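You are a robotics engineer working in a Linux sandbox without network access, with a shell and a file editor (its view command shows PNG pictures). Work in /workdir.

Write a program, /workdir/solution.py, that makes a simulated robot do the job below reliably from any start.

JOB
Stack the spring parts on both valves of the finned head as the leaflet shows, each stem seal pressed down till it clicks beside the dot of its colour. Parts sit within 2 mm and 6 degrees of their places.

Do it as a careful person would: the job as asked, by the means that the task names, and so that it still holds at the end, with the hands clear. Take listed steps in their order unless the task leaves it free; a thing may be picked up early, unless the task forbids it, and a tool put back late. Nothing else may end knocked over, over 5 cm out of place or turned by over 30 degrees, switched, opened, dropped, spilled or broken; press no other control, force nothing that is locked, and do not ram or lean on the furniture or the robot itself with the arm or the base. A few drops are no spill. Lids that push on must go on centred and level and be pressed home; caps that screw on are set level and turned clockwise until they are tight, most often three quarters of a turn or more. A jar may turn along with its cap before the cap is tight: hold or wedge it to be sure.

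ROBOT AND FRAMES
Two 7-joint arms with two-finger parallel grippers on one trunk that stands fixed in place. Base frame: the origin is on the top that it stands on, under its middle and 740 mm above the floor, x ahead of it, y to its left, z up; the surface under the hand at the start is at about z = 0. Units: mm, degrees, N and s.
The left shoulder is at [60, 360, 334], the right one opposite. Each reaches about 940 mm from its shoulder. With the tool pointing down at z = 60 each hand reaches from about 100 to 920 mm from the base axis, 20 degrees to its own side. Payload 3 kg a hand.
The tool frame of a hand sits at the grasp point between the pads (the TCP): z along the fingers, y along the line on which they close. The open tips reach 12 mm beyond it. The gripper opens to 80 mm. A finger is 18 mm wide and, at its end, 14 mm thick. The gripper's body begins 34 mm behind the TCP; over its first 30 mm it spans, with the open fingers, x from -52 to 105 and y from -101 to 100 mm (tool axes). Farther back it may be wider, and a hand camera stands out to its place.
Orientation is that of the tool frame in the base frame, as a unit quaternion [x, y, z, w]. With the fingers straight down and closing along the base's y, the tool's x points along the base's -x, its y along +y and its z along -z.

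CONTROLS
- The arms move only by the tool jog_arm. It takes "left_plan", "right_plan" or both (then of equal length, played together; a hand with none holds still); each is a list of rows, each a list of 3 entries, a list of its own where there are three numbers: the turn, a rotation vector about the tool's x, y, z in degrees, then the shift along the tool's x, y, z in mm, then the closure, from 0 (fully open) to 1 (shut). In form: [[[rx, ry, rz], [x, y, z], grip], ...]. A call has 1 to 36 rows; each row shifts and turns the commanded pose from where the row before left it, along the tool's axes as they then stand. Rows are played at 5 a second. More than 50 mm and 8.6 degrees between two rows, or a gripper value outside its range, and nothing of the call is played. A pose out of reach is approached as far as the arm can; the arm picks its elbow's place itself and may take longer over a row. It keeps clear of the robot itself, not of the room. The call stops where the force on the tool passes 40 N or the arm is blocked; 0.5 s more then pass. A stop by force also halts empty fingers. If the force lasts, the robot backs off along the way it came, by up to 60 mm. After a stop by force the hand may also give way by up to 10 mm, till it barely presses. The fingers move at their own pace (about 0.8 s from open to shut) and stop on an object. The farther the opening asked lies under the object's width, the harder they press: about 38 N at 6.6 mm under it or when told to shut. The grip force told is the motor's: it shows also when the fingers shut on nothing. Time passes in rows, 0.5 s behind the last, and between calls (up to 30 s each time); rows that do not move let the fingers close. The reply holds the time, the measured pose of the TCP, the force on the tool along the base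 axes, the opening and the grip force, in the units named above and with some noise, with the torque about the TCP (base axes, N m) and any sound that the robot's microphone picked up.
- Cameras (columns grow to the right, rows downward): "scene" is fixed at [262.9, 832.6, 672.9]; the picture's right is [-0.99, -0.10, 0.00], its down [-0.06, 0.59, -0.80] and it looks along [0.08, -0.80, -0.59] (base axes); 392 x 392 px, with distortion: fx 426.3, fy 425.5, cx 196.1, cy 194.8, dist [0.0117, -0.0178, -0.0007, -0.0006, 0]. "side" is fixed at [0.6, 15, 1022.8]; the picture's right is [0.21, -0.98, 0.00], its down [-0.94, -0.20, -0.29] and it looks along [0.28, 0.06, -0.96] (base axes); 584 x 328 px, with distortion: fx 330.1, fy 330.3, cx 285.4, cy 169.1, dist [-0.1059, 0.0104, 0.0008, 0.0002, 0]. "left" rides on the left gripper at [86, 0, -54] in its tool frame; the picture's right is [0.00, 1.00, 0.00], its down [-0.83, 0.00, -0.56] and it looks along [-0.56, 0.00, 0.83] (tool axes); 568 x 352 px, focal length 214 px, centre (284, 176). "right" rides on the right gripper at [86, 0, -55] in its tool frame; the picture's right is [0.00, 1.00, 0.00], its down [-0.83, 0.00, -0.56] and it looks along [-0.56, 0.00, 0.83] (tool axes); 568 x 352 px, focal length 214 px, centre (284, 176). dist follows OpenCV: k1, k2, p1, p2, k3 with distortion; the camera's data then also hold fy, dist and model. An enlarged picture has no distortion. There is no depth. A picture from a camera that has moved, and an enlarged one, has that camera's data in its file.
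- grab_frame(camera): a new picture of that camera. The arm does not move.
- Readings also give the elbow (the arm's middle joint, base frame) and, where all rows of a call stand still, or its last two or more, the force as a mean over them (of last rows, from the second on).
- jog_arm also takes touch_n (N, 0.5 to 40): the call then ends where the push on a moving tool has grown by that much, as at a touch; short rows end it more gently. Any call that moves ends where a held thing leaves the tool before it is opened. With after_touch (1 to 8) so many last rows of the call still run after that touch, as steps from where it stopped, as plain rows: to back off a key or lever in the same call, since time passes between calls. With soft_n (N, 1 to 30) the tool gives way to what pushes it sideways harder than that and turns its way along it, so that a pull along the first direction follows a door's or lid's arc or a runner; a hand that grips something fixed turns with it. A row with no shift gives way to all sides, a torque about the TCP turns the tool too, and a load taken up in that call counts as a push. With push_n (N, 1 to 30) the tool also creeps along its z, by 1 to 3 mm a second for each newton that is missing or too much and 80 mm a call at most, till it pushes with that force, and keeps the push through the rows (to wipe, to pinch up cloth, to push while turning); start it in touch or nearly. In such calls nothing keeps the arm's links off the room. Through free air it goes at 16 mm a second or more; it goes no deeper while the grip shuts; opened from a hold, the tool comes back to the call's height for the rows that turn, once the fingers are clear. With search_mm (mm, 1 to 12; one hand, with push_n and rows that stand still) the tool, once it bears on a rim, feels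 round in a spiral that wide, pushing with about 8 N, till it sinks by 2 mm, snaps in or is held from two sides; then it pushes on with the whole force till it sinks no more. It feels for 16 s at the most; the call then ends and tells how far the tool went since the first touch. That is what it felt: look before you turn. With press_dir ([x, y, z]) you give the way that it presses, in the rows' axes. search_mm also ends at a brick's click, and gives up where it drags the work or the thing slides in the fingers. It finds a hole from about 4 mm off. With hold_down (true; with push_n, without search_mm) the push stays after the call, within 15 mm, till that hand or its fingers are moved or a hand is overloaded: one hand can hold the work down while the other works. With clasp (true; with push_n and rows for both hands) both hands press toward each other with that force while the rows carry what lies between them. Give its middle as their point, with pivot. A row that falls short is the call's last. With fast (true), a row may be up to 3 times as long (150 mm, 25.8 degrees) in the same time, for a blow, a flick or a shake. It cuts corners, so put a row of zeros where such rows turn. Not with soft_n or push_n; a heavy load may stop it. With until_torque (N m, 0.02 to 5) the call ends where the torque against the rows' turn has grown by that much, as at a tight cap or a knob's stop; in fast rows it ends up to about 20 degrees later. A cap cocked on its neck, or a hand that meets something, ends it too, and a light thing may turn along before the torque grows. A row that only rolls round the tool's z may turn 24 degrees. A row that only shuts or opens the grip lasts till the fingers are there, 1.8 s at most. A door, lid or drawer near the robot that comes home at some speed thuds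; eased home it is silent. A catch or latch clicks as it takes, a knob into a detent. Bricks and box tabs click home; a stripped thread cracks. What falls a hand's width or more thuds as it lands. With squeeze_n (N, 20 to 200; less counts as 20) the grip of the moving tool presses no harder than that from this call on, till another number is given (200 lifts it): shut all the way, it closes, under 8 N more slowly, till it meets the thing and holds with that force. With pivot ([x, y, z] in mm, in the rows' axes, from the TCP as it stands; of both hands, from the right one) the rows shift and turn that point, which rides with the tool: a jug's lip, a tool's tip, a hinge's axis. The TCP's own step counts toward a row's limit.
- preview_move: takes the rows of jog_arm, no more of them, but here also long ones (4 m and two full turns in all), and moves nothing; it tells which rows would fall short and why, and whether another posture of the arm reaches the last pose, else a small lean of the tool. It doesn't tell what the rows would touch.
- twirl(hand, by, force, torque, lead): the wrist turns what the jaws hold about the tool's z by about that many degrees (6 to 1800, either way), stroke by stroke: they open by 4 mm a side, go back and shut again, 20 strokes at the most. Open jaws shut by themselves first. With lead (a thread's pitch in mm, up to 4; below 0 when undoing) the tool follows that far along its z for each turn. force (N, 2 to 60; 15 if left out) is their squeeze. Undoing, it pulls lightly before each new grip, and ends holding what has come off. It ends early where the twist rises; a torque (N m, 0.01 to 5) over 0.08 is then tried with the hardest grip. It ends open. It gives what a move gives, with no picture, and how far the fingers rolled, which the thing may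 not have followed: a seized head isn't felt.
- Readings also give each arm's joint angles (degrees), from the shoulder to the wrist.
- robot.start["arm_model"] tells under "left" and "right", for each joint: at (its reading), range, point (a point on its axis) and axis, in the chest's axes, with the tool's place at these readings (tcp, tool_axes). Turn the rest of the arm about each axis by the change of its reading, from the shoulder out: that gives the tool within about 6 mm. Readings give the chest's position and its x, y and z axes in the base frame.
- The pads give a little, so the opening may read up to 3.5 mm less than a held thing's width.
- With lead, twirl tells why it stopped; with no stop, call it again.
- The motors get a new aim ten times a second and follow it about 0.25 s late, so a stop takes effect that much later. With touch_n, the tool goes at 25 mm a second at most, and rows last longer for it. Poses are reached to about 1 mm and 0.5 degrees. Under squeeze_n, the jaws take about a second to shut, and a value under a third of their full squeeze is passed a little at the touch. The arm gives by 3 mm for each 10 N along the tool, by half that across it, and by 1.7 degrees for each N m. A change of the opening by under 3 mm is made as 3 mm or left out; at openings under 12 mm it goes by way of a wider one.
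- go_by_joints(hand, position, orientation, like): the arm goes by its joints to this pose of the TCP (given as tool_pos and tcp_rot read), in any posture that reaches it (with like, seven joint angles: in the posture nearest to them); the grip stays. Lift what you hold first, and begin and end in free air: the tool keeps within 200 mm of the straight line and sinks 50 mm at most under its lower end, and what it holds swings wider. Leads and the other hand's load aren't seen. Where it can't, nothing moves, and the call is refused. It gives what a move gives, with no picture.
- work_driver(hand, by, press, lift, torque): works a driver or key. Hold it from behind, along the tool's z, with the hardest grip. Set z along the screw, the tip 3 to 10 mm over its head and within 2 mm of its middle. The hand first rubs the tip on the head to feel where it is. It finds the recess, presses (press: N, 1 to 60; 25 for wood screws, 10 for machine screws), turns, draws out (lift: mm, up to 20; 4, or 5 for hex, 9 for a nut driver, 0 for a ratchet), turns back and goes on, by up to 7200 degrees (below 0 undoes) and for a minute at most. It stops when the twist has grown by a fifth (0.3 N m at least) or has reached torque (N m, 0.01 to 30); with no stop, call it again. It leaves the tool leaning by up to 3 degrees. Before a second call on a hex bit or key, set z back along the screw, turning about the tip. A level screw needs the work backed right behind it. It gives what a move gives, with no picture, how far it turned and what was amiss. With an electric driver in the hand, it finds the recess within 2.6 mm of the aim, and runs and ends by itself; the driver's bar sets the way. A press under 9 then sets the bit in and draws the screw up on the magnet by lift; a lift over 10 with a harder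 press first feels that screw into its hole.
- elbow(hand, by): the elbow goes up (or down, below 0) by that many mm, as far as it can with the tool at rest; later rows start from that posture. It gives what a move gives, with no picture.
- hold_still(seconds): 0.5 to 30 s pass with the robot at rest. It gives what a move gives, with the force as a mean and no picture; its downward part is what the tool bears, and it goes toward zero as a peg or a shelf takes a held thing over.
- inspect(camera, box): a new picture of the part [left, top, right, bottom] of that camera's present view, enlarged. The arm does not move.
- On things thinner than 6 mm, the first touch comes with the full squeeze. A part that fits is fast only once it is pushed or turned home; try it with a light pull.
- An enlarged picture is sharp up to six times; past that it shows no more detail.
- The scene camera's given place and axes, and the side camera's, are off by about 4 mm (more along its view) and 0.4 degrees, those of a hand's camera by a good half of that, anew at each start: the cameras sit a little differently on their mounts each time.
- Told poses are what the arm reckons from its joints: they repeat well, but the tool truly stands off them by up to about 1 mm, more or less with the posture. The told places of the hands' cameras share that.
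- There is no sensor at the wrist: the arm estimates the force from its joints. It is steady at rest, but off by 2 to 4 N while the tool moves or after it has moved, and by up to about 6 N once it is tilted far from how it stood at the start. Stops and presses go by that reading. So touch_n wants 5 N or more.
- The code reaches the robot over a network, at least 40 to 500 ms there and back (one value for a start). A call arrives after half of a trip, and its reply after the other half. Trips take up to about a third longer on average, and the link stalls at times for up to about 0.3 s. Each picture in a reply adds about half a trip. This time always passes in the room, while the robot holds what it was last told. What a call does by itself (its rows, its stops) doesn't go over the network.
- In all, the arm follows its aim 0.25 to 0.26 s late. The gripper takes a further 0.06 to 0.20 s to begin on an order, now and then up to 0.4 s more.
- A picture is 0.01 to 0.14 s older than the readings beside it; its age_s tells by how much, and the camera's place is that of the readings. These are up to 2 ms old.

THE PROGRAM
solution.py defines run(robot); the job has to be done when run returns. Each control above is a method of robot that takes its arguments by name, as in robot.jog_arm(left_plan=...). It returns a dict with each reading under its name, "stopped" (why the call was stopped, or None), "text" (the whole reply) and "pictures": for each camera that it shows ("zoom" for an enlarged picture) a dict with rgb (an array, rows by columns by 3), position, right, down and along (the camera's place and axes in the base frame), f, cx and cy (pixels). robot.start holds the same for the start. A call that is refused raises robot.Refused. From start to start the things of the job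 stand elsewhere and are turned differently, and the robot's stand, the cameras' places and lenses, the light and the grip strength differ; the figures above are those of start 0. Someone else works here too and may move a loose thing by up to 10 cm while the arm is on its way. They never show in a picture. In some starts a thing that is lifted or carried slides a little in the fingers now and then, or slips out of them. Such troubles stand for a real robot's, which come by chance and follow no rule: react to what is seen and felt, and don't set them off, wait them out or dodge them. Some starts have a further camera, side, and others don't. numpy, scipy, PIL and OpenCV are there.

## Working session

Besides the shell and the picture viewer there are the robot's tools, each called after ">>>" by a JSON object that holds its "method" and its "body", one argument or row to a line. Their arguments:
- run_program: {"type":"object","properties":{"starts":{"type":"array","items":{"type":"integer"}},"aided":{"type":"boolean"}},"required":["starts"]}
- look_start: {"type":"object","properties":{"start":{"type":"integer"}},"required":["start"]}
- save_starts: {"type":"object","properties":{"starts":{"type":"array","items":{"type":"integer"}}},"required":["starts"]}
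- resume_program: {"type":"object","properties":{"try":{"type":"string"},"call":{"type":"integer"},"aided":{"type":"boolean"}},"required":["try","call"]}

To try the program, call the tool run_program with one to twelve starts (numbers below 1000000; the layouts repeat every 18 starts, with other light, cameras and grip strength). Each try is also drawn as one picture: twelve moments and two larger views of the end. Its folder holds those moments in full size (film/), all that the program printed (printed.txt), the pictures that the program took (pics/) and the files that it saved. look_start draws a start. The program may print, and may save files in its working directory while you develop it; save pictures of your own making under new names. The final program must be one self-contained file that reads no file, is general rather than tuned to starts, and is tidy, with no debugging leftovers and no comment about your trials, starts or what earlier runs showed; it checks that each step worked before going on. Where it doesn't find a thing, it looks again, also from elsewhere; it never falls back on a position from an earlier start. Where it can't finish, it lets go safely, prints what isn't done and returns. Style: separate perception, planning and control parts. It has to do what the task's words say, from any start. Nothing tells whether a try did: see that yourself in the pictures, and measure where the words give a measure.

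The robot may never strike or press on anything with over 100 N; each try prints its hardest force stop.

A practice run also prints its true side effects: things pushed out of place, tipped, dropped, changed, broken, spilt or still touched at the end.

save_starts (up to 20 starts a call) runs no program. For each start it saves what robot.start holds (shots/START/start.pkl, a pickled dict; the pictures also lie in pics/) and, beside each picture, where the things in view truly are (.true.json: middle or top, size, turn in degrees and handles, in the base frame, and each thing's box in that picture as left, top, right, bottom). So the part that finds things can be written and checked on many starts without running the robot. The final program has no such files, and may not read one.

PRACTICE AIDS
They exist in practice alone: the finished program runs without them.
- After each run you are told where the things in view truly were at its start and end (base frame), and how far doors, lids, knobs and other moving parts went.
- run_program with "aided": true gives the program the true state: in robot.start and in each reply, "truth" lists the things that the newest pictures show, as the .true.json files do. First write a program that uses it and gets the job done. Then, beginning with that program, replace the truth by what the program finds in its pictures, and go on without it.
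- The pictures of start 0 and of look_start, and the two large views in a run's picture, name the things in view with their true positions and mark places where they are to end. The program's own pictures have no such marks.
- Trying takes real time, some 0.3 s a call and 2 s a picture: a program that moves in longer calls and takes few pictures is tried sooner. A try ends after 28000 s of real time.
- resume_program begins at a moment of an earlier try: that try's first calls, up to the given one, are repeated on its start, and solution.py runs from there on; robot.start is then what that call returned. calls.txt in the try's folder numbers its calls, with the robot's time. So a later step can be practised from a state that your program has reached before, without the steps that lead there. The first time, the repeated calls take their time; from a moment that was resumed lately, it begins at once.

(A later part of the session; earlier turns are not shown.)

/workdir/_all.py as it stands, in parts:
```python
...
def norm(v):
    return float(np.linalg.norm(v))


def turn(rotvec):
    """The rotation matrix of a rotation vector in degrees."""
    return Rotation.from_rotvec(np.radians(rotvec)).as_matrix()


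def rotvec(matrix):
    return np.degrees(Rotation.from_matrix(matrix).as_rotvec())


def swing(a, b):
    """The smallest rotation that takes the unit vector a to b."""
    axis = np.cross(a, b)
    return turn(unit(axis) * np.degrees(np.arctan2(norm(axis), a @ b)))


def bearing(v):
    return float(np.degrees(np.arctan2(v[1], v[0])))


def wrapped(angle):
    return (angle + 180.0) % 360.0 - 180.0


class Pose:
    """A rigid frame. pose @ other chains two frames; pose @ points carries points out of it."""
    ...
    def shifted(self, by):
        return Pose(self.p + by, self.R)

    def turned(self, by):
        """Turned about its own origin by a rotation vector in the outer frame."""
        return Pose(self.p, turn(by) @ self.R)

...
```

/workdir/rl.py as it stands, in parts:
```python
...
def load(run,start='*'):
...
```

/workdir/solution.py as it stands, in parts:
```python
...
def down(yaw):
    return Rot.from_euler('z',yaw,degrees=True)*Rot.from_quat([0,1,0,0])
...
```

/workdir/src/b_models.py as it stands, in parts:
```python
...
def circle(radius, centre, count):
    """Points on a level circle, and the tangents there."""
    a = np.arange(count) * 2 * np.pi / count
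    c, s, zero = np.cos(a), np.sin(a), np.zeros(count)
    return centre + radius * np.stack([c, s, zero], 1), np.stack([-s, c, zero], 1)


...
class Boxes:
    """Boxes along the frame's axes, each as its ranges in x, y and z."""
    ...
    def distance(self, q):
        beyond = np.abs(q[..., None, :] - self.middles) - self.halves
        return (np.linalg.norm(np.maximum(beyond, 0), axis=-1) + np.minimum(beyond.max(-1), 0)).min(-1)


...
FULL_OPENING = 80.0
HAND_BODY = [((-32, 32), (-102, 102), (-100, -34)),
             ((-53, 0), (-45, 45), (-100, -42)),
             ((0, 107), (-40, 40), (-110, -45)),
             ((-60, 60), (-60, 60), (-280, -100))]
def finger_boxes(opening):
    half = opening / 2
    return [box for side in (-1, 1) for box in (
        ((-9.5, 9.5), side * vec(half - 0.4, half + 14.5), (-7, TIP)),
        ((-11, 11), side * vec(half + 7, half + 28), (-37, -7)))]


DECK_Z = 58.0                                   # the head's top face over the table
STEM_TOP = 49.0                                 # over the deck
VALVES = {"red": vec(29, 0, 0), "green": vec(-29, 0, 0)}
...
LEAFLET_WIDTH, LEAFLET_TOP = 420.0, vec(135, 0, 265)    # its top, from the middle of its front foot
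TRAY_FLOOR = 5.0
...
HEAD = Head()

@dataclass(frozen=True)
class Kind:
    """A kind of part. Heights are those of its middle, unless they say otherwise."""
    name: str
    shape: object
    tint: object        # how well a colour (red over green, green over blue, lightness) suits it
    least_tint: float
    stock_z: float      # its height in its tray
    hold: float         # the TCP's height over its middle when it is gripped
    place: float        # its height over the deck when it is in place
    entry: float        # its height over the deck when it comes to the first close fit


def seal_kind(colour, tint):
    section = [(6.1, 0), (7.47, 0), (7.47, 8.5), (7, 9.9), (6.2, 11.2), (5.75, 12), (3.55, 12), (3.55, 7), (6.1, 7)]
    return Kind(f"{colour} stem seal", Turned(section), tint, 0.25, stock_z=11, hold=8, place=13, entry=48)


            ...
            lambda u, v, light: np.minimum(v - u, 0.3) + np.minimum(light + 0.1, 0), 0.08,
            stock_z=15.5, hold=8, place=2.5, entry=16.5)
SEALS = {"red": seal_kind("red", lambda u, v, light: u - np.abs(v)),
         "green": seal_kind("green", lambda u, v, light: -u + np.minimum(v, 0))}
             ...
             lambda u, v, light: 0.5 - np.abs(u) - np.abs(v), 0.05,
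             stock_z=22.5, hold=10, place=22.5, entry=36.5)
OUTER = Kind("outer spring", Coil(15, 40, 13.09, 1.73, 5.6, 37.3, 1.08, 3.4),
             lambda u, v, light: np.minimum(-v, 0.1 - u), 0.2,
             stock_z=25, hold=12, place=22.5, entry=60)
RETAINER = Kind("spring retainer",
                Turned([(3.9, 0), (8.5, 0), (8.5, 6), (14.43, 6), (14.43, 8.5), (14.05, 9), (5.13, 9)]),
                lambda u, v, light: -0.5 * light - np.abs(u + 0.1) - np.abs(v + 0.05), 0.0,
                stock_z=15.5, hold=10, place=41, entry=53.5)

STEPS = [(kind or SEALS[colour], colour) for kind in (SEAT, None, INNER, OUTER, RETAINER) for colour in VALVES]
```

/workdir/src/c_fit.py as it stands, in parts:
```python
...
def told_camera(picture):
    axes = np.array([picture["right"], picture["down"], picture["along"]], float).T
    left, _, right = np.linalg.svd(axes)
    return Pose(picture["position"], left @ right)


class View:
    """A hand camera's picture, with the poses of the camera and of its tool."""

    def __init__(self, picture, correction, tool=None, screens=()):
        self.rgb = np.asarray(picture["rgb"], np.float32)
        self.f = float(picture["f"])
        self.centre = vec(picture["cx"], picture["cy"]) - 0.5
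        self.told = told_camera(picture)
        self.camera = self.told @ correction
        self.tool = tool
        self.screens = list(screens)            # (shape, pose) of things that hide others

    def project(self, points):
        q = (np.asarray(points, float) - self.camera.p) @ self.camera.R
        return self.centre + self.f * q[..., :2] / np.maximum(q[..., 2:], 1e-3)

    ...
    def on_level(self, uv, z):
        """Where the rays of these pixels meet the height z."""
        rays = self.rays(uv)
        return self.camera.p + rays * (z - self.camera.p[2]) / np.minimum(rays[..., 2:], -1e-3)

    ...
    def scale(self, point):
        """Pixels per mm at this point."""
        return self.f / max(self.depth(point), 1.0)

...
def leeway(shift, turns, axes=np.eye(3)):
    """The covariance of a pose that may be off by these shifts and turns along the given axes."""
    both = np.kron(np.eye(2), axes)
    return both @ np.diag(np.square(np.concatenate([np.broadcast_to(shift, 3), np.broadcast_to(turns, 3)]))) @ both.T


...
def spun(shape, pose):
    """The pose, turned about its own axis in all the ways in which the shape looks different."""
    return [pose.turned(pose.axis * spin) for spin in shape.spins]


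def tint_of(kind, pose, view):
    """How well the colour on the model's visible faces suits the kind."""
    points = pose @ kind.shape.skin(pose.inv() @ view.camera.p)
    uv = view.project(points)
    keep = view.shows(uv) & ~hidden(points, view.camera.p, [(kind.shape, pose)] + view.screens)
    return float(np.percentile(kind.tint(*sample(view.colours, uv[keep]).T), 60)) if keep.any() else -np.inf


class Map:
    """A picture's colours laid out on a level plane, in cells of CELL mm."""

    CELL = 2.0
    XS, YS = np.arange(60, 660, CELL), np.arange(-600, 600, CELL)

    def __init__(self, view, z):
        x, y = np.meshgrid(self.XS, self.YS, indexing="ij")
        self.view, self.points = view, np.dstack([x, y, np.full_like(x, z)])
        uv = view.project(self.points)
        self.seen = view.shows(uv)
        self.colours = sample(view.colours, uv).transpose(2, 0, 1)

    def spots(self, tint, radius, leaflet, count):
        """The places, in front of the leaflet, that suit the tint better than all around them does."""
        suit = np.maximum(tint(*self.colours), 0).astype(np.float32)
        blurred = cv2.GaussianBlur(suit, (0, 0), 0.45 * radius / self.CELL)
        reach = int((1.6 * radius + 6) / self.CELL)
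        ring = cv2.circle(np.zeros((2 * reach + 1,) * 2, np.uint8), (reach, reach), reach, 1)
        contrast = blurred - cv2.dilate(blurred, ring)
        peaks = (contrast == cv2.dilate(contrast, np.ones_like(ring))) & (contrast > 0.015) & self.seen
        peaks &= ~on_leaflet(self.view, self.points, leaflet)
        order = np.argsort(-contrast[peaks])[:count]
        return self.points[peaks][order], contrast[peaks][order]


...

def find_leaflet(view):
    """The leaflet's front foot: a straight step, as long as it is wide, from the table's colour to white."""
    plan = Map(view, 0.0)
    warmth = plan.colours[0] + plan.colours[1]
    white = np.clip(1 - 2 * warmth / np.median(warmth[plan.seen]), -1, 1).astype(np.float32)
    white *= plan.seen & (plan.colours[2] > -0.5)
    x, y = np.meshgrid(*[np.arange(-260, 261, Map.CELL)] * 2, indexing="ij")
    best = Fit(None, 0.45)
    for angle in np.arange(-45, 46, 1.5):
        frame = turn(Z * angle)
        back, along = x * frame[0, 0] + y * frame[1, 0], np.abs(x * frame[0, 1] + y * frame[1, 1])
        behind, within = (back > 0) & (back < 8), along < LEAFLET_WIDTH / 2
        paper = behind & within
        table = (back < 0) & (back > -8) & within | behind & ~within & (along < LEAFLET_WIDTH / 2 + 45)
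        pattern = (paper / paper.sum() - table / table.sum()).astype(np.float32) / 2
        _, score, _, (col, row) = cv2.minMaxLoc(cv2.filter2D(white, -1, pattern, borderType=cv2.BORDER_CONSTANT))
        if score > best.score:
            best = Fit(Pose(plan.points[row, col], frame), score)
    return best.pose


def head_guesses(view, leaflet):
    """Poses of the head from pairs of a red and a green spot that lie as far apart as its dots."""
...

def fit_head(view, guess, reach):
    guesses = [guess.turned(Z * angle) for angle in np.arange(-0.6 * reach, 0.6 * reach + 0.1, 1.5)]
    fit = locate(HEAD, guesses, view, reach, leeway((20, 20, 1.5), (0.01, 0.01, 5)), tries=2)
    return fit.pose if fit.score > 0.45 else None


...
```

```bash
cd /workdir && cat > src/d_plan.py <<'E'

# ======================================================================================
# Planning
# ======================================================================================

DOWN = np.diag([-1.0, 1.0, -1.0])               # fingers down, camera toward the robot
YAWS = np.arange(-30, 211, 15)                  # of the right hand; the left one's are mirrored
PALM = 34.0                                     # how far behind the TCP the hand's body begins


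def grid(xs, ys, zs):
    return np.array(list(product(xs, ys, zs)), float)


def spread(low, high, step):
    return np.linspace(low, high, int(np.ceil((high - low) / step)) + 1)


def hull(shape):
    """Points on the cylinder round a part."""
    return np.concatenate([circle(shape.radius, z * Z, 16)[0] for z in spread(-shape.height / 2, shape.height / 2, 8)])


MAST_POINTS = grid([80], spread(-60, 60, 15), spread(0, 500, 15))
HEAD_POINTS = np.concatenate([grid(spread(-75, 75, 10), spread(-60, 60, 10), [-40, -24, -8]),
                              grid(spread(-58, 58, 10), spread(-38, 38, 10), [0])]
                             + [circle(3.5, valve + z * Z, 6)[0] for valve in VALVES.values()
                                for z in spread(0, STEM_TOP, 8)])
LEAFLET_POINTS = np.array([t * LEAFLET_TOP + y * Y for t in spread(0, 1, 0.04)
                           for y in spread(-LEAFLET_WIDTH / 2 - 8, LEAFLET_WIDTH / 2 + 8, 12)])


@dataclass(eq=False)
class Part:
    kind: Kind
    pose: Pose

    def carried(self, frame):
        return Part(self.kind, frame @ self.pose)


class Scene:
    """What is known of the things on the table. Stacked parts are kept in the head's frame."""

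    def __init__(self):
        self.leaflet = self.head = None
        self.loose, self.stacked = [], []

    def parts(self, but=None):
        return [part for part in self.loose if part is not but] + [part.carried(self.head) for part in self.stacked]

    def screens(self, but=None):
        return [(part.kind.shape, part.pose) for part in self.parts(but)] + [(HEAD, self.head)] * bool(self.head)

    def obstacles(self, but=None):
        fixed = [pose @ points for pose, points in ((Pose(), MAST_POINTS), (self.head, HEAD_POINTS),
                                                    (self.leaflet, LEAFLET_POINTS)) if pose]
        return np.concatenate(fixed + [part.pose @ hull(part.kind.shape) for part in self.parts(but)])

    def on_valve(self, colour, height):
        return self.head @ (VALVES[colour] + height * Z)


def tool_pose(point, yaw, pitch=0.0):
    """With a positive pitch, the camera's side of the hand is the higher one."""
    return Pose(point, turn(Z * yaw) @ DOWN @ turn(Y * pitch))


def at_height(pose, z):
    return pose.shifted(Z * (z - pose.p[2]))


def yaw_of(tool, side):
    return wrapped(bearing(tool.R[:, 1]) - 90 - 90 * side) + 90 * side


def hand_shape(opening, held=None):
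    boxes = HAND_BODY + finger_boxes(opening)
    if held:
        points = held.pose @ hull(held.kind.shape)
        boxes.append(tuple(zip(points.min(0), points.max(0))))
    return Boxes(boxes)


def hang(shape, tool):
    """How far the shape reaches down under the TCP."""
    return -float((shape.corners @ tool.R[2]).min())


def clearance(shape, tools, obstacles, enough=25.0):
    """The least gap between the obstacles and the shape at any of these poses."""
    low, high = shape.corners.min(0) - enough, shape.corners.max(0) + enough
    least = enough
    for tool in tools:
        points = tool.inv() @ obstacles
        least = shape.distance(points[np.all((points > low) & (points < high), 1)]).min(initial=least)
    return least


def path(start, stops, side, step, turn_step=8.0):
    """Poses in small steps through the stops, turning the way that the wrist allows."""
    poses = []
    for a, b in zip([start] + stops, stops):
        yaws = vec(yaw_of(a, side), yaw_of(b, side))
        tilts = np.array([rotvec(tool_pose(pose.p, yaw).R.T @ pose.R) for pose, yaw in zip((a, b), yaws)])
        angle = np.hypot(yaws[1] - yaws[0], norm(tilts[1] - tilts[0]))
        count = int(np.ceil(max(norm(b.p - a.p) / step, angle / turn_step) - 1e-6))
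        for t in np.arange(1, count + 1) / max(count, 1):
            mix = vec(1 - t, t)
            poses.append(tool_pose(mix @ (a.p, b.p), mix @ yaws) @ Pose(R=turn(mix @ tilts)))
    return poses


def ways(start, goal, side, shape, obstacles):
    """Clear ways from start to goal, the simplest first: up, across over all loose things, and down.

    Beside the other arm's shoulder there is no room to rise, so some ways first step aside.
    """
    margin = min(10.0, clearance(shape, [start, goal], obstacles) - 1.0)
    over = DECK_Z + STEM_TOP + 10 + max(hang(shape, start), hang(shape, goal))
    for lowest in (over, 240.0, 340.0):
        top = max(start.p[2], goal.p[2], lowest)
        asides = [(0, 80) if pose.p[2] < over - 15 else (0,) for pose in (start, goal)]
        for leave, arrive in product(*asides):
            a, b = start.shifted(X * leave), goal.shifted(X * arrive)
            height = top if lowest > over or leave + arrive == 0 else over
            stops = [a, at_height(a, max(a.p[2], height)), at_height(b, max(b.p[2], height)), b, goal]
            if clearance(shape, path(start, stops, side, 15, 6), obstacles, 12) >= margin:
                yield stops


def jaw_opening(kind):
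    return 2 * kind.shape.radius + 12


def place_costs(scene, side):
    """For each yaw, how far the camera is from the side of the head that has the dots."""
    best = bearing(scene.head.R[:, 1])
    return {side * yaw: abs(wrapped(side * yaw - best)) for yaw in YAWS}


def grasps(scene, part, side):
    """Tool poses that grip the part where it stands, the best first."""
    shape, obstacles = hand_shape(jaw_opening(part.kind)), scene.obstacles(but=part)
    costs = place_costs(scene, side)
    place_yaw = min(costs, key=costs.get)
    options = []
    for yaw, pitch in product(side * YAWS, (0, 8, -8, 16)):
        tool = tool_pose(part.pose.p + part.kind.hold * Z, yaw, pitch)
        tool = at_height(tool, max(tool.p[2], TRAY_FLOOR + 1.2 + hang(shape, tool)))
        gap = clearance(shape, [tool.shifted(Z * up) for up in (0, 15, 30, 45)], obstacles, 12)
        if gap > 3:
            options.append((abs(yaw - place_yaw) + 25 * abs(pitch) + 15 * (12 - gap), tool))
    return [tool for _, tool in sorted(options, key=lambda option: option[0])]


def holding_at(held, point, yaw):
    """The tool pose, of about this yaw, that has the held part upright with its middle at the point."""
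    level = tool_pose(point, yaw).R
    axis = level @ held.pose.axis
    R = swing(axis * np.sign(axis[2]), Z) @ level
    return Pose(point - R @ held.pose.p, R)


def hover_height(kind):
    return STEM_TOP + 12 + kind.shape.height / 2


def release_height(held):
    """How deep over the deck the hand can take the part: the palm has to stay over the stem."""
    return max(held.kind.place, STEM_TOP + 2 - PALM - held.pose.p[2])


def place_yaws(scene, held, colour, side):
    """Yaws at which the hand can take the held part down the valve, the best first."""
    shape = hand_shape(2 * held.kind.shape.radius + 6)
    obstacles = scene.obstacles()
    beside = np.linalg.norm((obstacles - scene.on_valve(colour, 0))[:, :2], axis=1) > 17
    heights = spread(release_height(held), hover_height(held.kind), 15)
    options = []
    for yaw, cost in place_costs(scene, side).items():
        tools = [holding_at(held, scene.on_valve(colour, height), yaw) for height in heights]
        raised = obstacles[beside & (obstacles[:, 2] > DECK_Z + 1)]
        gap = clearance(shape, tools, raised, 8)
        if gap > 1.5:
            options.append((cost + 12 * (8 - gap), yaw))
    return [yaw for _, yaw in sorted(options)]


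def survey_poses():
    """Where the hand looks over the table from: first all of it, then its parts from nearer."""
    return [tool_pose((290, 0, 360), 0, 14)] + [tool_pose((x, y, 320), 0, 14) for x, y in
                                                ((300, 170), (300, -170), (380, 0), (250, 0))]


def calibration_poses(scene, side):
    """Groups of poses over the head. One of each group shows it from another side or height."""
    def group(height, yaws):
        return [tool_pose(scene.head.p + (x, 0, height), side * yaw) for x in (0, 40, -40) for yaw in yaws]
    first, middle, last = (0, 20, -20), (85, 65, 105), (170, 150, 190, 130)
    return [group(260, first), group(260, last), group(105, last), group(105, middle), group(105, first)]
E
cat > src/e_arm.py <<'E'

# ======================================================================================
# Control
# ======================================================================================

class Mishap(Exception):
    """Something didn't go as planned; a new look may mend it."""


class Arm:
    """One arm with its gripper and its camera."""

    def __init__(self, robot, name):
        self.robot, self.name = robot, name
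        self.side = 1 if name == "right" else -1
        self.read(robot.start)
        self.aim = self.pose                    # the pose that it was last told
        self.opening = FULL_OPENING             # the opening that it was last told
        self.mount = self.pose.inv() @ told_camera(robot.start["pictures"][name])
        self.correction = None                  # of the camera's told pose, once it is calibrated
        self.held = None                        # the part in the fingers, in the tool's frame

    def read(self, reply):
        self.pose = Pose(reply[f"{self.name}_tool_pos"], Rotation.from_quat(reply[f"{self.name}_tcp_rot"]).as_matrix())
        self.width = reply[f"{self.name}_grip_width"]

    @property
    def shape(self):
        return hand_shape(self.width, self.held)

    def plan(self, poses):
        steps = [a.inv() @ b for a, b in zip([self.aim] + poses, poses)]
        closure = 1 - self.opening / FULL_OPENING
        return {f"{self.name}_plan": [[rotvec(step.R).tolist(), step.p.tolist(), closure] for step in steps]}

    def play(self, poses, **options):
        """Play the poses, up to a stop. Gives the last reply."""
        poses = poses or [self.aim]
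        for first in range(0, len(poses), 36):
            chunk = poses[first:first + 36]
            reply = self.robot.jog_arm(**self.plan(chunk), **options)
            self.read(reply)
            self.aim = self.pose if reply["stopped"] or "push_n" in options else chunk[-1]
            if reply["stopped"]:
                break
        if self.held and not self.grips(self.held.kind):
            lost, self.held = self.held, None
            raise Mishap(f"the {lost.kind.name} slipped out of the fingers")
        return reply

    def grips(self, kind):
        return -4.5 < self.width - 2 * kind.shape.radius < 1.5

    def move(self, *stops, **options):
        """Go through the stops. Tells whether it got there."""
        reply = self.play(path(self.aim, list(stops), self.side, 25 if self.held else 45), **options)
        return not reply["stopped"] and norm(self.pose.p - stops[-1].p) < 6

    def go(self, *stops, **options):
        if not self.move(*stops, **options):
            raise Mishap(f"the {self.name} hand was stopped on its way")

    def reaches(self, stops):
        poses = path(self.aim, stops, self.side, 150, 45) or [self.aim]
        return "every row is in reach" in self.robot.preview_move(**self.plan(poses))["text"]

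    def way_to(self, goal, obstacles, then=(), opening=None):
        """A clear way to the goal that the arm can follow, and go on from through further stops."""
        shape = hand_shape(opening, self.held) if opening else self.shape
        return next((way for way in ways(self.aim, goal, self.side, shape, obstacles)
                     if self.reaches(way + list(then))), None)

    def follow(self, way):
        """Follow a way; where it goes down among the things, by feel."""
        high = [stop.p[2] > DECK_Z + STEM_TOP + 10 for stop in way]
        last = max(np.flatnonzero(high), default=-1)
        if last >= 0:
            self.go(*way[:last + 1])
        if way[last + 1:]:
            self.go(*way[last + 1:], touch_n=9)

    def settle(self):
        """Let the arm come to rest. Further moves count from where it truly is."""
        self.read(self.robot.hold_still(seconds=0.6))
        self.aim = self.pose

    def push(self, force, seconds, **options):
        """Push straight down with that force."""
        return self.play([self.aim] * int(5 * seconds), push_n=force, press_dir=(-self.aim.R[2]).tolist(), **options)

    def set_jaws(self, opening):
        self.opening = min(opening, FULL_OPENING)
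        self.play([self.aim] * 2)

    def let_go(self):
        self.held = None
        self.set_jaws(self.width + 8)

    def view(self, picture, screens):
        hand = [(Boxes(finger_boxes(self.width)), self.pose)]
        return View(picture, self.correction or Pose(), hand + screens)

    def look(self):
        return self.view(self.robot.grab_frame(camera=self.name)["pictures"][self.name], [])

    def zoom(self, point, radius, screens):
        """An enlarged view of what lies within the radius of the point, or None if it is out of sight."""
        whole = self.robot.start["pictures"][self.name]
        size = vec(*np.shape(whole["rgb"])[1::-1])
        q = (self.pose @ self.mount).inv() @ point
        middle = vec(whole["cx"], whole["cy"]) + whole["f"] * q[:2] / max(q[2], 1.0)
        if np.any(middle < 0) or np.any(middle > size):
            return None
        half = size / 2 * np.clip(2 * radius * whole["f"] * norm(q) / q[2] ** 2 / size[1], 1 / 6, 1)
        middle = np.clip(middle, half, size - half)
        reply = self.robot.inspect(camera=self.name, box=[*(middle - half), *(middle + half)])
        return self.view(reply["pictures"]["zoom"], screens)
E
cat > src/f_job.py <<'E'


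class Lookout:
    """Aims the cameras and keeps the scene up to date."""

    def __init__(self, scene):
        self.scene = scene

    def sight_head(self, arm, guess, reach):
        """The head's pose from a view of its deck, if it is within reach of the guess."""
        scene = self.scene
        screens = [(part.kind.shape, guess @ part.pose) for part in scene.stacked]
        if arm.held:
            screens.append((arm.held.kind.shape, arm.pose @ arm.held.pose))
        view = arm.zoom(guess.p, 58 + reach / 2, screens)
        head = view and fit_head(view, at_height(guess, DECK_Z), reach, 0.3 if arm.correction else 2.0)
        return view, head

    def track_head(self, arm):
        _, head = self.sight_head(arm, self.scene.head, 8)
        if not head:
            raise Mishap("the head isn't where it was")
        self.scene.head = head

    def sight(self, arm, kind, guesses, reach, doubt, but=None):
        """The best fit of a part of this kind near the guesses, or None."""
        places = np.array([guess.p for guess in guesses])
        radius = np.hypot(kind.shape.radius, kind.shape.height / 2) + reach + norm(np.ptp(places, axis=0)) / 2
        view = arm.zoom(places.mean(0), radius, self.scene.screens(but))
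        return view and recognise(kind, guesses, view, reach, doubt)

    def track_held(self, arm):
        """See whether the held part has slid or tilted in the fingers."""
        kind, before = arm.held.kind, arm.pose @ arm.held.pose
        guesses = [before.turned(arm.pose.R[:, 1] * tilt) for tilt in (0, -8, 8, -16, 16)]
        pose = self.sight(arm, kind, guesses, 8, leeway((0.4, 0.15, 4), (1, 5, 10), arm.pose.R))
        if not pose:
            raise Mishap(f"the {kind.name} can't be seen in the fingers")
        if norm(pose.p - before.p) > 1 or pose.axis @ before.axis < np.cos(np.radians(2.5)):
            arm.held = Part(kind, arm.pose.inv() @ pose)

    def sight_on_valve(self, arm, kind, colour, highest):
        """The pose of a part of this kind on the valve, from its place up to that height."""
        heights = spread(kind.place, highest, 6)
        guesses = [pose for height in heights for pose in spun(kind.shape, Pose(self.scene.on_valve(colour, height)))]
        return self.sight(arm, kind, guesses, 4, leeway((0.8, 0.8, 4), (3, 3, 15)))

    def find_head(self, arm, view):
        for guess in head_guesses(view, self.scene.leaflet)[:4]:
            _, head = self.sight_head(arm, guess, 12)
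            if head:
                return head
        return None

    def find_parts(self, arm, view, kind, count, known):
        """Add parts of this kind to the scene till it has count of them."""
        scene = self.scene
        spots, _ = Map(view, kind.stock_z).spots(kind.tint, kind.shape.radius, scene.leaflet, 7)
        for spot in spots[~on_head(view, spots, scene.head)]:
            if sum(part.kind is kind for part in scene.loose) >= count:
                break
            if any(norm((part.pose.p - spot)[:2]) < part.kind.shape.radius for part in scene.loose):
                continue
            same = [part for part in known if part.kind is kind and norm(part.pose.p - spot) < 10]
            pose = same[0].pose if same else self.sight(arm, kind, spun(kind.shape, Pose(spot)), 12,
                                                        leeway((20, 20, 1.5), (1, 1, 15)))
            if pose:
                scene.loose.append(Part(kind, pose))

    def survey(self, arm, wanted):
        """Find the leaflet, the head and the wanted parts: a list of kinds, the next one first."""
        scene = self.scene
        known, scene.loose, head = scene.loose, [], None
        for pose in survey_poses():
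            arm.go(at_height(arm.aim, max(arm.aim.p[2], pose.p[2])), pose)
            arm.settle()
            view = arm.look()
            scene.leaflet = find_leaflet(view) or scene.leaflet
            head = head or scene.leaflet and self.find_head(arm, view)
            if head:
                scene.head = head
                for kind in dict.fromkeys(wanted[::-1]):
                    self.find_parts(arm, view, kind, wanted.count(kind), known)
                if not wanted or any(part.kind is wanted[0] for part in scene.loose):
                    return
        raise Mishap(f"the {wanted[0].name if head else 'head'} can't be found")

    def calibrate(self, arm):
        """Learn where the camera truly sits, by looking at the head from several sides."""
        sightings = []
        for group in calibration_poses(self.scene, arm.side):
            way = next(filter(None, (arm.way_to(pose, self.scene.obstacles()) for pose in group)), None)
            if way:
                arm.follow(way)
                arm.settle()
                sightings.append(self.sight_head(arm, self.scene.head, 12))
                if not sightings[-1][1]:
                    raise Mishap("the head isn't where it was")
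        if len(sightings) < 4:
            raise Mishap("the head can't be seen from enough sides")
        correction, misfit = calibrate(sightings)
        if misfit > 0.45:
            raise Mishap("the head moved while it was looked at")
        arm.correction = correction


class Job:
    """The leaflet's steps, one part at a time, each with the arm that reaches across to it."""

    TRIES = 10

    def __init__(self, robot):
        self.arms = [Arm(robot, name) for name in ("right", "left")]
        self.arm = self.arms[0]
        self.scene = Scene()
        self.lookout = Lookout(self.scene)
        self.todo = list(STEPS)
        self.surveyed = False

    def do(self):
        for arm in self.arms:
            arm.move(at_height(arm.aim, 420))
        self.park(self.arms[1])
        while self.todo:
            self.do_step(*self.todo[0])
            self.todo.pop(0)

    def do_step(self, kind, colour):
        for tries_left in reversed(range(self.TRIES)):
            try:
                if not self.surveyed:
                    self.survey()
                if not self.arm.held:
                    self.fetch(kind)
                self.stack(colour)
                return
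            except Mishap as mishap:
                if not tries_left:
                    raise
                print(f"{mishap}: looking again")
                self.surveyed = False
                self.withdraw()

    def survey(self):
        self.withdraw()
        self.lookout.survey(self.arm, [kind for kind, _ in self.todo[bool(self.arm.held):]])
        self.surveyed = True

    def withdraw(self):
        """Take the working hand up and away from the things."""
        arm = self.arm
        if arm.aim.p[2] < 300:
            arm.move(arm.aim.shifted(Z * 45))
            way = arm.way_to(survey_poses()[0], self.scene.obstacles())
            arm.move(*way or [at_height(arm.aim, 340)])

    def park(self, arm):
        arm.move(tool_pose((480, -400 * arm.side, 500), 0))

    def take_over(self, arm):
        if arm is not self.arm:
            self.withdraw()
            self.park(self.arm)
            self.arm = arm
            self.survey()
        if not arm.correction:
            self.lookout.calibrate(arm)

    def approach(self, kind):
        """Bring a hand over a part of this kind. Gives the part and the pose that grips it."""
        def candidates():
            parts = [part for part in self.scene.loose if part.kind is kind]
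            return sorted(parts, key=lambda part: norm(part.pose.p - self.scene.head.p))

        if not candidates():
            raise Mishap(f"no {kind.name} is known")
        across = candidates()[0].pose.p[1]
        for arm in sorted(self.arms, key=lambda arm: -arm.side * across - 100 * (arm is self.arm)):
            self.take_over(arm)
            for part in candidates():
                for grasp in grasps(self.scene, part, arm.side)[:40]:
                    way = arm.way_to(grasp.shifted(Z * 45), self.scene.obstacles(), [grasp], jaw_opening(kind))
                    if way:
                        arm.opening = jaw_opening(kind)
                        arm.follow(way)
                        return part, grasp
        raise Mishap(f"no hand can get at the {kind.name}")

    def fetch(self, kind):
        part, grasp = self.approach(kind)
        arm = self.arm
        arm.settle()
        pose = self.lookout.sight(arm, kind, spun(kind.shape, at_height(part.pose, kind.stock_z)), 8,
                                  leeway((20, 20, 0.3), (1, 1, 15)), but=part)
        self.scene.loose.remove(part)
        if not pose:
            raise Mishap(f"the {kind.name} isn't where it was")
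        grasp = grasp.shifted(pose.p - part.pose.p)
        arm.go(grasp.shifted(Z * 25), grasp, touch_n=8)
        arm.set_jaws(0)
        arm.settle()
        if not arm.grips(kind):
            arm.set_jaws(jaw_opening(kind))
            raise Mishap(f"the fingers missed the {kind.name}")
        seated = arm.pose.inv() @ Pose(pose.p, swing(pose.axis, Z) @ pose.R)
        arm.held = Part(kind, seated.shifted(-Y * seated.p[1]))
        arm.go(arm.aim.shifted(Z * 45))

    def carry(self, colour):
        """Bring the held part over the valve. Gives the tool's yaw there."""
        arm, scene, kind = self.arm, self.scene, self.arm.held.kind
        for yaw in place_yaws(scene, arm.held, colour, arm.side):
            over, home = (holding_at(arm.held, scene.on_valve(colour, height), yaw)
                          for height in (hover_height(kind), kind.place))
            way = arm.way_to(over, scene.obstacles(), [home])
            if way:
                arm.follow(way)
                return yaw
        raise Mishap(f"there is no way to the valve for the {kind.name}")

    def stack(self, colour):
        arm, scene, kind = self.arm, self.scene, self.arm.held.kind
        yaw = self.carry(colour)
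        arm.settle()
        self.lookout.track_held(arm)
        self.lookout.track_head(arm)

        def holding(height):
            return holding_at(arm.held, scene.on_valve(colour, height), yaw)

        def left_to_go():
            return arm.pose.p[2] - holding(release_height(arm.held)).p[2]

        arm.go(holding(hover_height(kind)), holding(kind.entry + 4), touch_n=7)
        arm.settle()
        arm.go(holding(kind.entry + 3))
        arm.move(holding(release_height(arm.held)), touch_n=7)
        if kind in SEALS.values():
            heard = arm.push(25, 2.4).get("heard")
            if not heard:
                heard = arm.push(30, 2, search_mm=2).get("heard")
        elif left_to_go() > kind.drop:
            arm.push(8, 1.6)
            if left_to_go() > kind.drop:
                arm.push(8, 1, search_mm=3)
        arm.let_go()
        arm.go(at_height(arm.aim, DECK_Z + 100))
        arm.settle()
        self.lookout.track_head(arm)
        pose = self.lookout.sight_on_valve(arm, kind, colour, kind.place + 12)
        if not pose or norm(pose.p - scene.on_valve(colour, kind.place)) > 2 or pose.lean > 6:
            print("NOT HOME", kind.name)
        scene.stacked.append(Part(kind, scene.head.inv() @ (pose or Pose(scene.on_valve(colour, kind.place)))))

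    def finish(self):
        self.withdraw()


def run(robot):
    job = Job(robot)
    try:
        job.do()
    except (Mishap, robot.Refused) as trouble:
        print(f"Giving up: {trouble}. Not done:",
              ", ".join(f"{kind.name} by the {colour} dot" for kind, colour in job.todo))
    job.finish()
E
python - <<'E'
s=open('/workdir/src/c_fit.py').read()
s=s.replace("def __init__(self, picture, correction, tool=None, screens=()):","def __init__(self, picture, correction, screens=()):").replace("        self.tool = tool\n","").replace("with the poses of the camera and of its tool.","with the pose of the camera.")
s=s.replace('''def fit_head(view, guess, reach):''','''def fit_head(view, guess, reach, height_doubt):''').replace("leeway((20, 20, 1.5), (0.01, 0.01, 5))","leeway((20, 20, height_doubt), (0.01, 0.01, 5))")
s=s.replace('''class Map:''','''def recognise(kind, guesses, view, reach, doubt):
    """The pose of a part of this kind near any of the guesses, or None if edges or colour don't suit."""
    fit = locate(kind.shape, guesses, view, reach, doubt)
    return fit.pose if fit.score > 0.45 and tint_of(kind, fit.pose, view) > kind.least_tint else None


class Map:''')
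s=s.replace('''def find_leaflet(view):''','''def on_head(view, points, head):
    """Which points are in line with the head."""
    levels = [head.inv() @ view.on_level(view.project(points), z) for z in (points[:, 2:], DECK_Z - 8)]
    return np.any([np.all(np.abs(q[:, :2]) < (68, 53), 1) for q in levels], 0)


def find_leaflet(view):''')
open('/workdir/src/c_fit.py','w').write(s)
s=open('/workdir/src/b_models.py').read()
s=s.replace("    entry: float        # its height over the deck when it comes to the first close fit\n","    entry: float        # its height over the deck when it comes to the first close fit\n    drop: float         # how far short of its place the fingers may let it go\n")
s=s.replace("entry=48)","entry=48, drop=0)").replace("entry=16.5)","entry=16.5, drop=3)").replace("entry=36.5)","entry=36.5, drop=1.5)").replace("entry=60)","entry=60, drop=1.5)").replace("entry=53.5)","entry=53.5, drop=5)")
s=s.replace("np.abs(v + 0.05), 0.0,","np.abs(v + 0.05), -0.15,").replace("@dataclass(frozen=True)\nclass Kind","@dataclass(frozen=True, eq=False)\nclass Kind")
open('/workdir/src/b_models.py','w').write(s)
E
cat > src/z_dev.py <<'E'


# ---------------- development wrapper (not part of the final program) ----------------
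import pickle as _pk, traceback as _tb, time as _tm
np.set_printoptions(suppress=True,precision=2,linewidth=200)
_T=[]
def _p(*a): _T.append(' '.join(str(x) for x in a))
class _Log:
    def __init__(s,robot):
        s.robot=robot; s.start=robot.start; s.Refused=robot.Refused; s.items=[]; s.tag=''; s.npic=0; s.prev=0; s.bad=0
    def __getattr__(s,n):
        f=getattr(s.robot,n)
        def g(**k):
            r=f(**k)
            d={a:b for a,b in r.items() if a!='pictures'}
            d['pics']={c:{a:b for a,b in p.items() if a!='rgb'} for c,p in r['pictures'].items()}
            s.items.append((n,k,d,s.tag))
            if n=='preview_move': s.prev+=1; s.bad+='every row is in reach' not in r['text']
            elif s.prev: 
                if s.bad: _p('    previews',s.prev,'failed',s.bad)
                s.prev=s.bad=0
            if n=='jog_arm':
                h='left' if 'left_plan' in k else 'right'
                o={a:b for a,b in k.items() if not a.endswith('plan') and a!='press_dir'}
                if r['stopped'] or 'push_n' in o or r.get('heard') or o.get('touch_n')==7:
                    _p('    #%d'%len(s.items),h,o,r[h+'_tool_pos'],'F',r[h+'_contact_force'],'w',r[h+'_grip_width'],(r['stopped'] or '')[:110],r.get('heard') or '')
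            return r
        return g
_LOG=[None]
def _n(): return '#%d'%len(_LOG[0].items)
def _wrap(cls,name,before=None,after=None):
    f=getattr(cls,name)
    def g(*a,**k):
        if before: before(*a,**k)
        r=f(*a,**k)
        if after: after(r,*a,**k)
        return r
    setattr(cls,name,g)
_recognise=recognise
_FITS=[]
def recognise(kind,guesses,view,reach,doubt,*a,**k):
    r=_recognise(kind,guesses,view,reach,doubt,*a,**k)
    f=_last[0]
    _FITS.append((len(_LOG[0].items),kind.name,f.pose.p,f.pose.R,view.camera.p,view.camera.R))
    _p('  ',_n(),'fit',kind.name,'OK' if r else 'no','s %.2f t %.2f'%(f.score,tint_of(kind,f.pose,view)),f.pose.p,'d',f.pose.p-guesses[0].p,'lean %.1f'%f.pose.lean,'px %.1f'%view.scale(f.pose.p))
    return r
_locate=locate; _last=[None]
def locate(*a,**k):
    _last[0]=_locate(*a,**k); return _last[0]
_fit_head=fit_head
def fit_head(view,guess,*a,**k):
    r=_fit_head(view,guess,*a,**k); f=_last[0]
    _FITS.append((len(_LOG[0].items),'head',f.pose.p,f.pose.R,view.camera.p,view.camera.R))
    _p('  ',_n(),'head','OK' if r else 'no','s %.2f'%f.score,f.pose.p,'%.2f'%bearing(f.pose.R[:,0]),'px %.1f'%view.scale(f.pose.p))
    return r
_calibrate=calibrate
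def calibrate(s):
    c,m=_calibrate(s); _p('   calibration',c.p,rotvec(c.R),'%.2f'%m); return c,m
def _init(s,*a): Exception.__init__(s,*a); _p('!! MISHAP',_n(),*a)
Mishap.__init__=_init
_wrap(Job,'do_step',lambda s,k,c:_p('STEP',k.name,c,_n(),'t',[i[2]['time'] for i in _LOG[0].items if 'time' in i[2]][-1:]))
_wrap(Job,'survey',lambda s:_p(' survey',s.arm.name,_n()))
_wrap(Job,'approach',None,lambda r,s,k:_p(' grasp',s.arm.name,r[1].p,'yaw %.0f'%yaw_of(r[1],s.arm.side),'tilt %.0f'%(180-r[1].lean)))
_wrap(Job,'carry',None,lambda r,s,*k:_p(' carry yaw',r,'w',s.arm.width,'inhand',s.arm.held.pose.p))
_run=run
def run(robot):
    _LOG[0]=L=_Log(robot); t0=_tm.time()
    try: _run(L)
    except Exception: _p(_tb.format_exc()); print('CRASH',_tb.format_exc()[-600:])
    finally:
        _p('END real %.0f s'%(_tm.time()-t0),_n())
        open('trace.txt','w').write('\n'.join(_T)+'\n'); _pk.dump(L.items,open('log.pkl','wb')); _pk.dump(_FITS,open('fits.pkl','wb'))
E
cat > mk.sh <<'E'
#!/bin/sh
cd /workdir
if [ "$1" = final ]; then cat src/[a-y]_*.py > solution.py; else cat src/[a-z]_*.py > solution.py; fi
python -c "import solution" && wc -l solution.py
E
chmod +x mk.sh; ./mk.sh
```

```text
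1261 solution.py
```

>>> {"method": "run_program", "body": {
  "starts": [2]
}}

```text
start 2: the program ran to its end; ended at 146 s after 118 calls; force stops 0; side effects: none; picture: runs/015_start2/film.png
truly, at the start (base frame, mm): finned head middle [314.0, 0.0, 54.0], turned -151.0 degrees; spring seat middle [272.0, 155.0, 16.0], turned -90.0 degrees; inner spring middle [270.0, -237.0, 23.0], turned -80.0 degrees; outer spring middle [282.0, -306.0, 25.0], turned -80.0 degrees; spring retainer middle [272.0, 265.0, 16.0], turned -90.0 degrees; spring seat middle [328.0, 155.0, 16.0], turned -90.0 degrees; inner spring middle [325.0, -227.0, 23.0], turned -80.0 degrees; outer spring middle [337.0, -296.0, 25.0], turned -80.0 degrees; spring retainer middle [328.0, 265.0, 16.0], turned -90.0 degrees; green stem seal middle [272.0, 210.0, 11.0], turned -90.0 degrees; red stem seal middle [328.0, 210.0, 11.0], turned -90.0 degrees; spring leaflet middle [548.0, -49.0, 133.0], turned -88.0 degrees; spring tray middle [304.0, -267.0, 8.0], turned -80.0 degrees; seal tray middle [300.0, 210.0, 9.0], turned -90.0 degrees
truly, at the end (base frame, mm): finned head middle [314.0, 0.0, 54.0], turned -151.0 degrees; spring seat middle [339.0, 14.0, 61.0], turned -86.0 degrees; inner spring middle [270.0, -237.0, 23.0], turned -80.0 degrees; outer spring middle [282.0, -306.0, 25.0], turned -80.0 degrees; spring retainer middle [272.0, 265.0, 16.0], turned -90.0 degrees; spring seat middle [288.0, -14.0, 61.0], turned -75.0 degrees; inner spring middle [325.0, -227.0, 23.0], turned -80.0 degrees; outer spring middle [337.0, -296.0, 25.0], turned -80.0 degrees; spring retainer middle [328.0, 265.0, 16.0], turned -90.0 degrees; green stem seal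 middle [272.0, 210.0, 11.0], turned -90.0 degrees; red stem seal middle [288.0, -14.0, 71.0], turned -150.0 degrees; spring leaflet middle [548.0, -49.0, 133.0], turned -88.0 degrees; seal tray middle [300.0, 210.0, 9.0], turned -90.0 degrees; spring tray middle [304.0, -267.0, 8.0], turned -80.0 degrees
the right hand was stopped on its way: looking again
the right hand was stopped on its way: looking again
the right hand was stopped on its way: looking again
the right hand was stopped on its way: looking again
the right hand was stopped on its way: looking again
the right hand was stopped on its way: looking again
the right hand was stopped on its way: looking again
the right hand was stopped on its way: looking again
the right hand was stopped on its way: looking again
Giving up: the right hand was stopped on its way. Not done: red stem seal by the red dot, green stem seal by the green dot, inner spring by the red dot, inner spring by the green dot, outer spring by the red dot, outer spring by the green dot, spring retainer by the red dot, spring retainer by the green dot
```

```bash
cd /workdir && head -90 runs/015_start2/trace.txt; tail -2 runs/015_start2/trace.txt
```

```text
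STEP spring seat red #3 t [4.2]
 survey right #3
   #7 head OK s 0.95 [311.74   0.02  56.27] -151.60 px 2.7
   #8 fit spring retainer no s 0.14 t 0.47 [ 664.6  -599.66   15.6 ] d [6.6  0.34 0.1 ] lean 0.2 px 2.3
   #9 fit spring retainer OK s 0.65 t 0.32 [270.72 263.94  15.18] d [ 0.72 -2.06 -0.32] lean 0.2 px 3.1
   #10 fit spring retainer OK s 0.68 t 0.14 [326.55 263.76  15.1 ] d [ 0.55 -0.24 -0.4 ] lean 0.3 px 3.0
   #11 fit outer spring OK s 0.68 t 0.42 [ 334.2  -294.94   24.57] d [ 0.2  -0.94 -0.43] lean 0.0 px 3.0
   #12 fit outer spring OK s 0.70 t 0.42 [ 279.35 -304.65   24.64] d [ 1.35 -0.65 -0.36] lean 0.0 px 3.2
   #13 fit inner spring OK s 0.59 t 0.45 [ 322.06 -225.98   22.38] d [ 0.06  2.02 -0.12] lean 0.2 px 3.1
   #14 fit inner spring OK s 0.63 t 0.45 [ 267.32 -235.73   22.29] d [-0.68  2.27 -0.21] lean 0.9 px 3.2
   #15 fit green stem seal OK s 0.63 t 0.78 [270.5  209.02  10.87] d [ 0.5   3.02 -0.13] lean 0.2 px 3.1
   #16 fit red stem seal OK s 0.67 t 0.66 [326.27 208.84  10.73] d [ 0.27  0.84 -0.27] lean 0.2 px 3.0
   #17 fit spring seat OK s 0.75 t 0.30 [270.43 154.26  15.06] d [ 2.43  2.26 -0.44] lean 0.0 px 3.1
   #18 fit spring seat OK s 0.76 t 0.22 [326.16 154.03  15.26] d [ 0.16  4.03 -0.24] lean 0.0 px 3.0
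   #22 head OK s 0.95 [312.5    0.21  56.25] -151.57 px 2.6
   #26 head OK s 0.88 [316.07  -0.42  55.99] -151.45 px 2.6
   #30 head OK s 0.88 [315.66   0.46  55.87] -151.53 px 2.8
   #34 head OK s 0.92 [314.35  -0.91  55.69] -151.56 px 2.7
   #38 head OK s 0.90 [312.88  -0.14  55.85] -151.53 px 2.7
   calibration [ 0.9   1.85 -0.72] [-0.12 -0.16 -0.12] 0.10
 grasp right [326.16 154.03  23.26] yaw -30 tilt 0
   #43 fit spring seat OK s 0.82 t 0.15 [328.53 154.85  15.55] d [2.38 0.82 0.05] lean 0.2 px 7.3
 carry yaw -15 w 29.8 inhand [0.14 0.   7.75]
   #51 fit spring seat OK s 0.75 t 0.14 [286.5  -14.23 119.35] d [0.15 0.13 0.3 ] lean 1.2 px 7.0
   #52 head OK s 0.92 [314.13   0.23  57.92] -151.49 px 2.8
    #53 right {'touch_n': 7} [289.1, -13.6, 86.1] F [1.6, 1.2, -0.4] w 29.8  
    #56 right {'touch_n': 7} [289.0, -13.6, 75.2] F [0.0, 0.3, 0.1] w 29.8  
   #60 head OK s 0.91 [314.21   0.15  57.92] -151.48 px 2.8
   #61 fit spring seat OK s 0.88 t 0.17 [288.7  -13.63  60.65] d [-0.03  0.06  0.23] lean 0.1 px 6.6
STEP spring seat green #61 t [66.6]
 grasp right [270.43 154.26  23.06] yaw -30 tilt 0
   #66 fit spring seat OK s 0.81 t 0.15 [272.43 154.89  15.48] d [ 2.    0.63 -0.02] lean 0.2 px 7.3
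 carry yaw -15 w 29.2 inhand [0.04 0.   8.02]
   #74 fit spring seat OK s 0.75 t 0.16 [339.72  15.1  121.13] d [0.19 0.19 0.25] lean 1.0 px 6.9
   #75 head OK s 0.91 [314.34   0.41  57.94] -151.48 px 2.8
    #76 right {'touch_n': 7} [340.7, 13.9, 86.9] F [1.5, 2.2, 0.3] w 29.2  
    #79 right {'touch_n': 7} [339.7, 14.0, 80.4] F [1.0, 0.8, 1.0] w 29.2 stopped in row 1 (right hand): the force on the tool changed by as much as was asked; the commanded pose now l 
    #80 right {'push_n': 8} [339.5, 14.2, 72.9] F [-1.9, -2.4, 9.1] w 29.2  
   #84 head OK s 0.91 [314.36   0.15  57.87] -151.49 px 2.8
   #85 fit spring seat OK s 0.88 t 0.16 [339.77  14.13  60.37] d [-0.08  0.13 -0.  ] lean 0.2 px 6.6
STEP red stem seal red #85 t [100.0]
 grasp right [326.27 208.84  18.73] yaw 45 tilt 0
   #90 fit red stem seal OK s 0.75 t 0.71 [328.36 209.85  11.2 ] d [2.08 1.01 0.2 ] lean 0.2 px 9.2
 carry yaw -15 w 14.3 inhand [0.78 0.   8.5 ]
   #98 fit red stem seal OK s 0.67 t 0.71 [288.96 -14.11 123.1 ] d [ 0.    0.23 -0.2 ] lean 0.8 px 9.4
   #99 head OK s 0.91 [314.09   0.34  57.89] -151.53 px 2.8
    #100 right {'touch_n': 7} [289.3, -14.0, 119.1] F [1.7, 0.6, 0.8] w 14.3  
    #103 right {'touch_n': 7} [289.3, -13.6, 81.1] F [-0.4, 0.0, 1.4] w 14.3 stopped in row 2 (right hand): the force on the tool changed by as much as was asked; the commanded pose now l 
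    #104 right {'push_n': 25} [289.3, -13.9, 79.6] F [-5.3, -7.1, 26.2] w 14.3  snap
!! MISHAP #106 the right hand was stopped on its way
 survey right #109
!! MISHAP #110 the right hand was stopped on its way
 survey right #110
!! MISHAP #111 the right hand was stopped on its way
 survey right #111
!! MISHAP #112 the right hand was stopped on its way
 survey right #112
!! MISHAP #113 the right hand was stopped on its way
 survey right #113
!! MISHAP #114 the right hand was stopped on its way
 survey right #114
!! MISHAP #115 the right hand was stopped on its way
 survey right #115
!! MISHAP #116 the right hand was stopped on its way
 survey right #116
!! MISHAP #117 the right hand was stopped on its way
 survey right #117
!! MISHAP #118 the right hand was stopped on its way
END real 199 s #118
!! MISHAP #118 the right hand was stopped on its way
END real 199 s #118
```

```bash
cd /workdir && cat > calls.py <<'E'
import sys,pickle,glob,numpy as np
d=glob.glob(f'/workdir/runs/{int(sys.argv[1]):03d}_start{sys.argv[2]}')[0]
it=pickle.load(open(d+'/log.pkl','rb'))
for i in range(int(sys.argv[3]),min(len(it),int(sys.argv[4]))+1):
    n,k,r,_=it[i-1]
    h='left' if 'left_plan' in k else 'right' if 'right_plan' in k else (sys.argv[5] if len(sys.argv)>5 else 'right')
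    o={a:(b if not a.endswith('plan') else '%d rows sum %s g%.2f'%(len(b),np.round(np.sum([x[1] for x in b],0),1),b[-1][2])) for a,b in k.items() if a not in('box','press_dir')}
    if n=='preview_move': print(i,n,o,r['text'][:260].replace('\n',' '))
    else: print(i,n,o,r.get('time'),r.get(h+'_tool_pos'),'F',r.get(h+'_contact_force'),'w',r.get(h+'_grip_width'),r.get(h+'_gripper_force'),r.get('stopped'),r.get('heard') or '')
E
python calls.py 15 2 100 112
```

```text
100 jog_arm {'right_plan': '2 rows sum [ 0.6  0.8 13.4] g1.00', 'touch_n': 7} 122.9 [289.3, -14.0, 119.1] F [1.7, 0.6, 0.8] w 14.3 32.0 None 
101 hold_still {'seconds': 0.6} 124.3 [289.3, -14.0, 119.2] F [1.7, 0.6, 0.8] w 14.3 32.1 None 
102 jog_arm {'right_plan': '1 rows sum [0.1 0.3 1.8] g1.00'} 125.2 [289.2, -13.8, 116.9] F [0.6, 0.0, 0.9] w 14.3 31.5 None 
103 jog_arm {'right_plan': '2 rows sum [ 0.  -0.1 38. ] g1.00', 'touch_n': 7} 127.7 [289.3, -13.6, 81.1] F [-0.4, 0.0, 1.4] w 14.3 31.6 stopped in row 2 (right hand): the force on the tool changed by as much as was asked; the commanded pose now lies on the row's line, as far along as the tool got 
104 jog_arm {'right_plan': '12 rows sum [0. 0. 0.] g1.00', 'push_n': 25} 130.9 [289.3, -13.9, 79.6] F [-5.3, -7.1, 26.2] w 14.3 32.1 None snap
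105 jog_arm {'right_plan': '2 rows sum [0. 0. 0.] g0.72'} 133.1 [289.3, -14.0, 79.6] F [0.0, 0.5, 0.4] w 22.4 0.0 None 
106 jog_arm {'right_plan': '2 rows sum [ -0.2  -0.4 -78.4] g0.72'} 134.2 [289.7, -14.1, 149.5] F [1.1, 2.1, 0.3] w 22.4 0.1 None 
107 jog_arm {'right_plan': '1 rows sum [ -0.1  -0.3 -45. ] g0.72'} 135.1 [289.5, -14.8, 194.4] F [-0.3, 2.0, 0.4] w 22.4 0.0 None 
108 preview_move {'right_plan': '3 rows sum [   2.5   12.7 -157.1] g0.72'} every row is in reach
109 jog_arm {'right_plan': '7 rows sum [   1.3   12.9 -157. ] g0.72'} 137.6 [290.8, -1.1, 351.5] F [-0.2, 0.8, 1.6] w 22.4 0.1 None 
110 jog_arm {'right_plan': '1 rows sum [0. 0. 0.] g0.72'} 138.5 [290.8, -1.1, 351.5] F [0.0, 0.6, 1.6] w 22.4 0.0 None 
111 jog_arm {'right_plan': '1 rows sum [0. 0. 0.] g0.72'} 139.4 [290.8, -1.1, 351.5] F [0.0, 0.6, 1.5] w 22.4 0.1 None 
112 jog_arm {'right_plan': '1 rows sum [0. 0. 0.] g0.72'} 140.4 [290.8, -1.1, 351.5] F [0.0, 0.6, 1.6] w 22.4 0.1 None 
```

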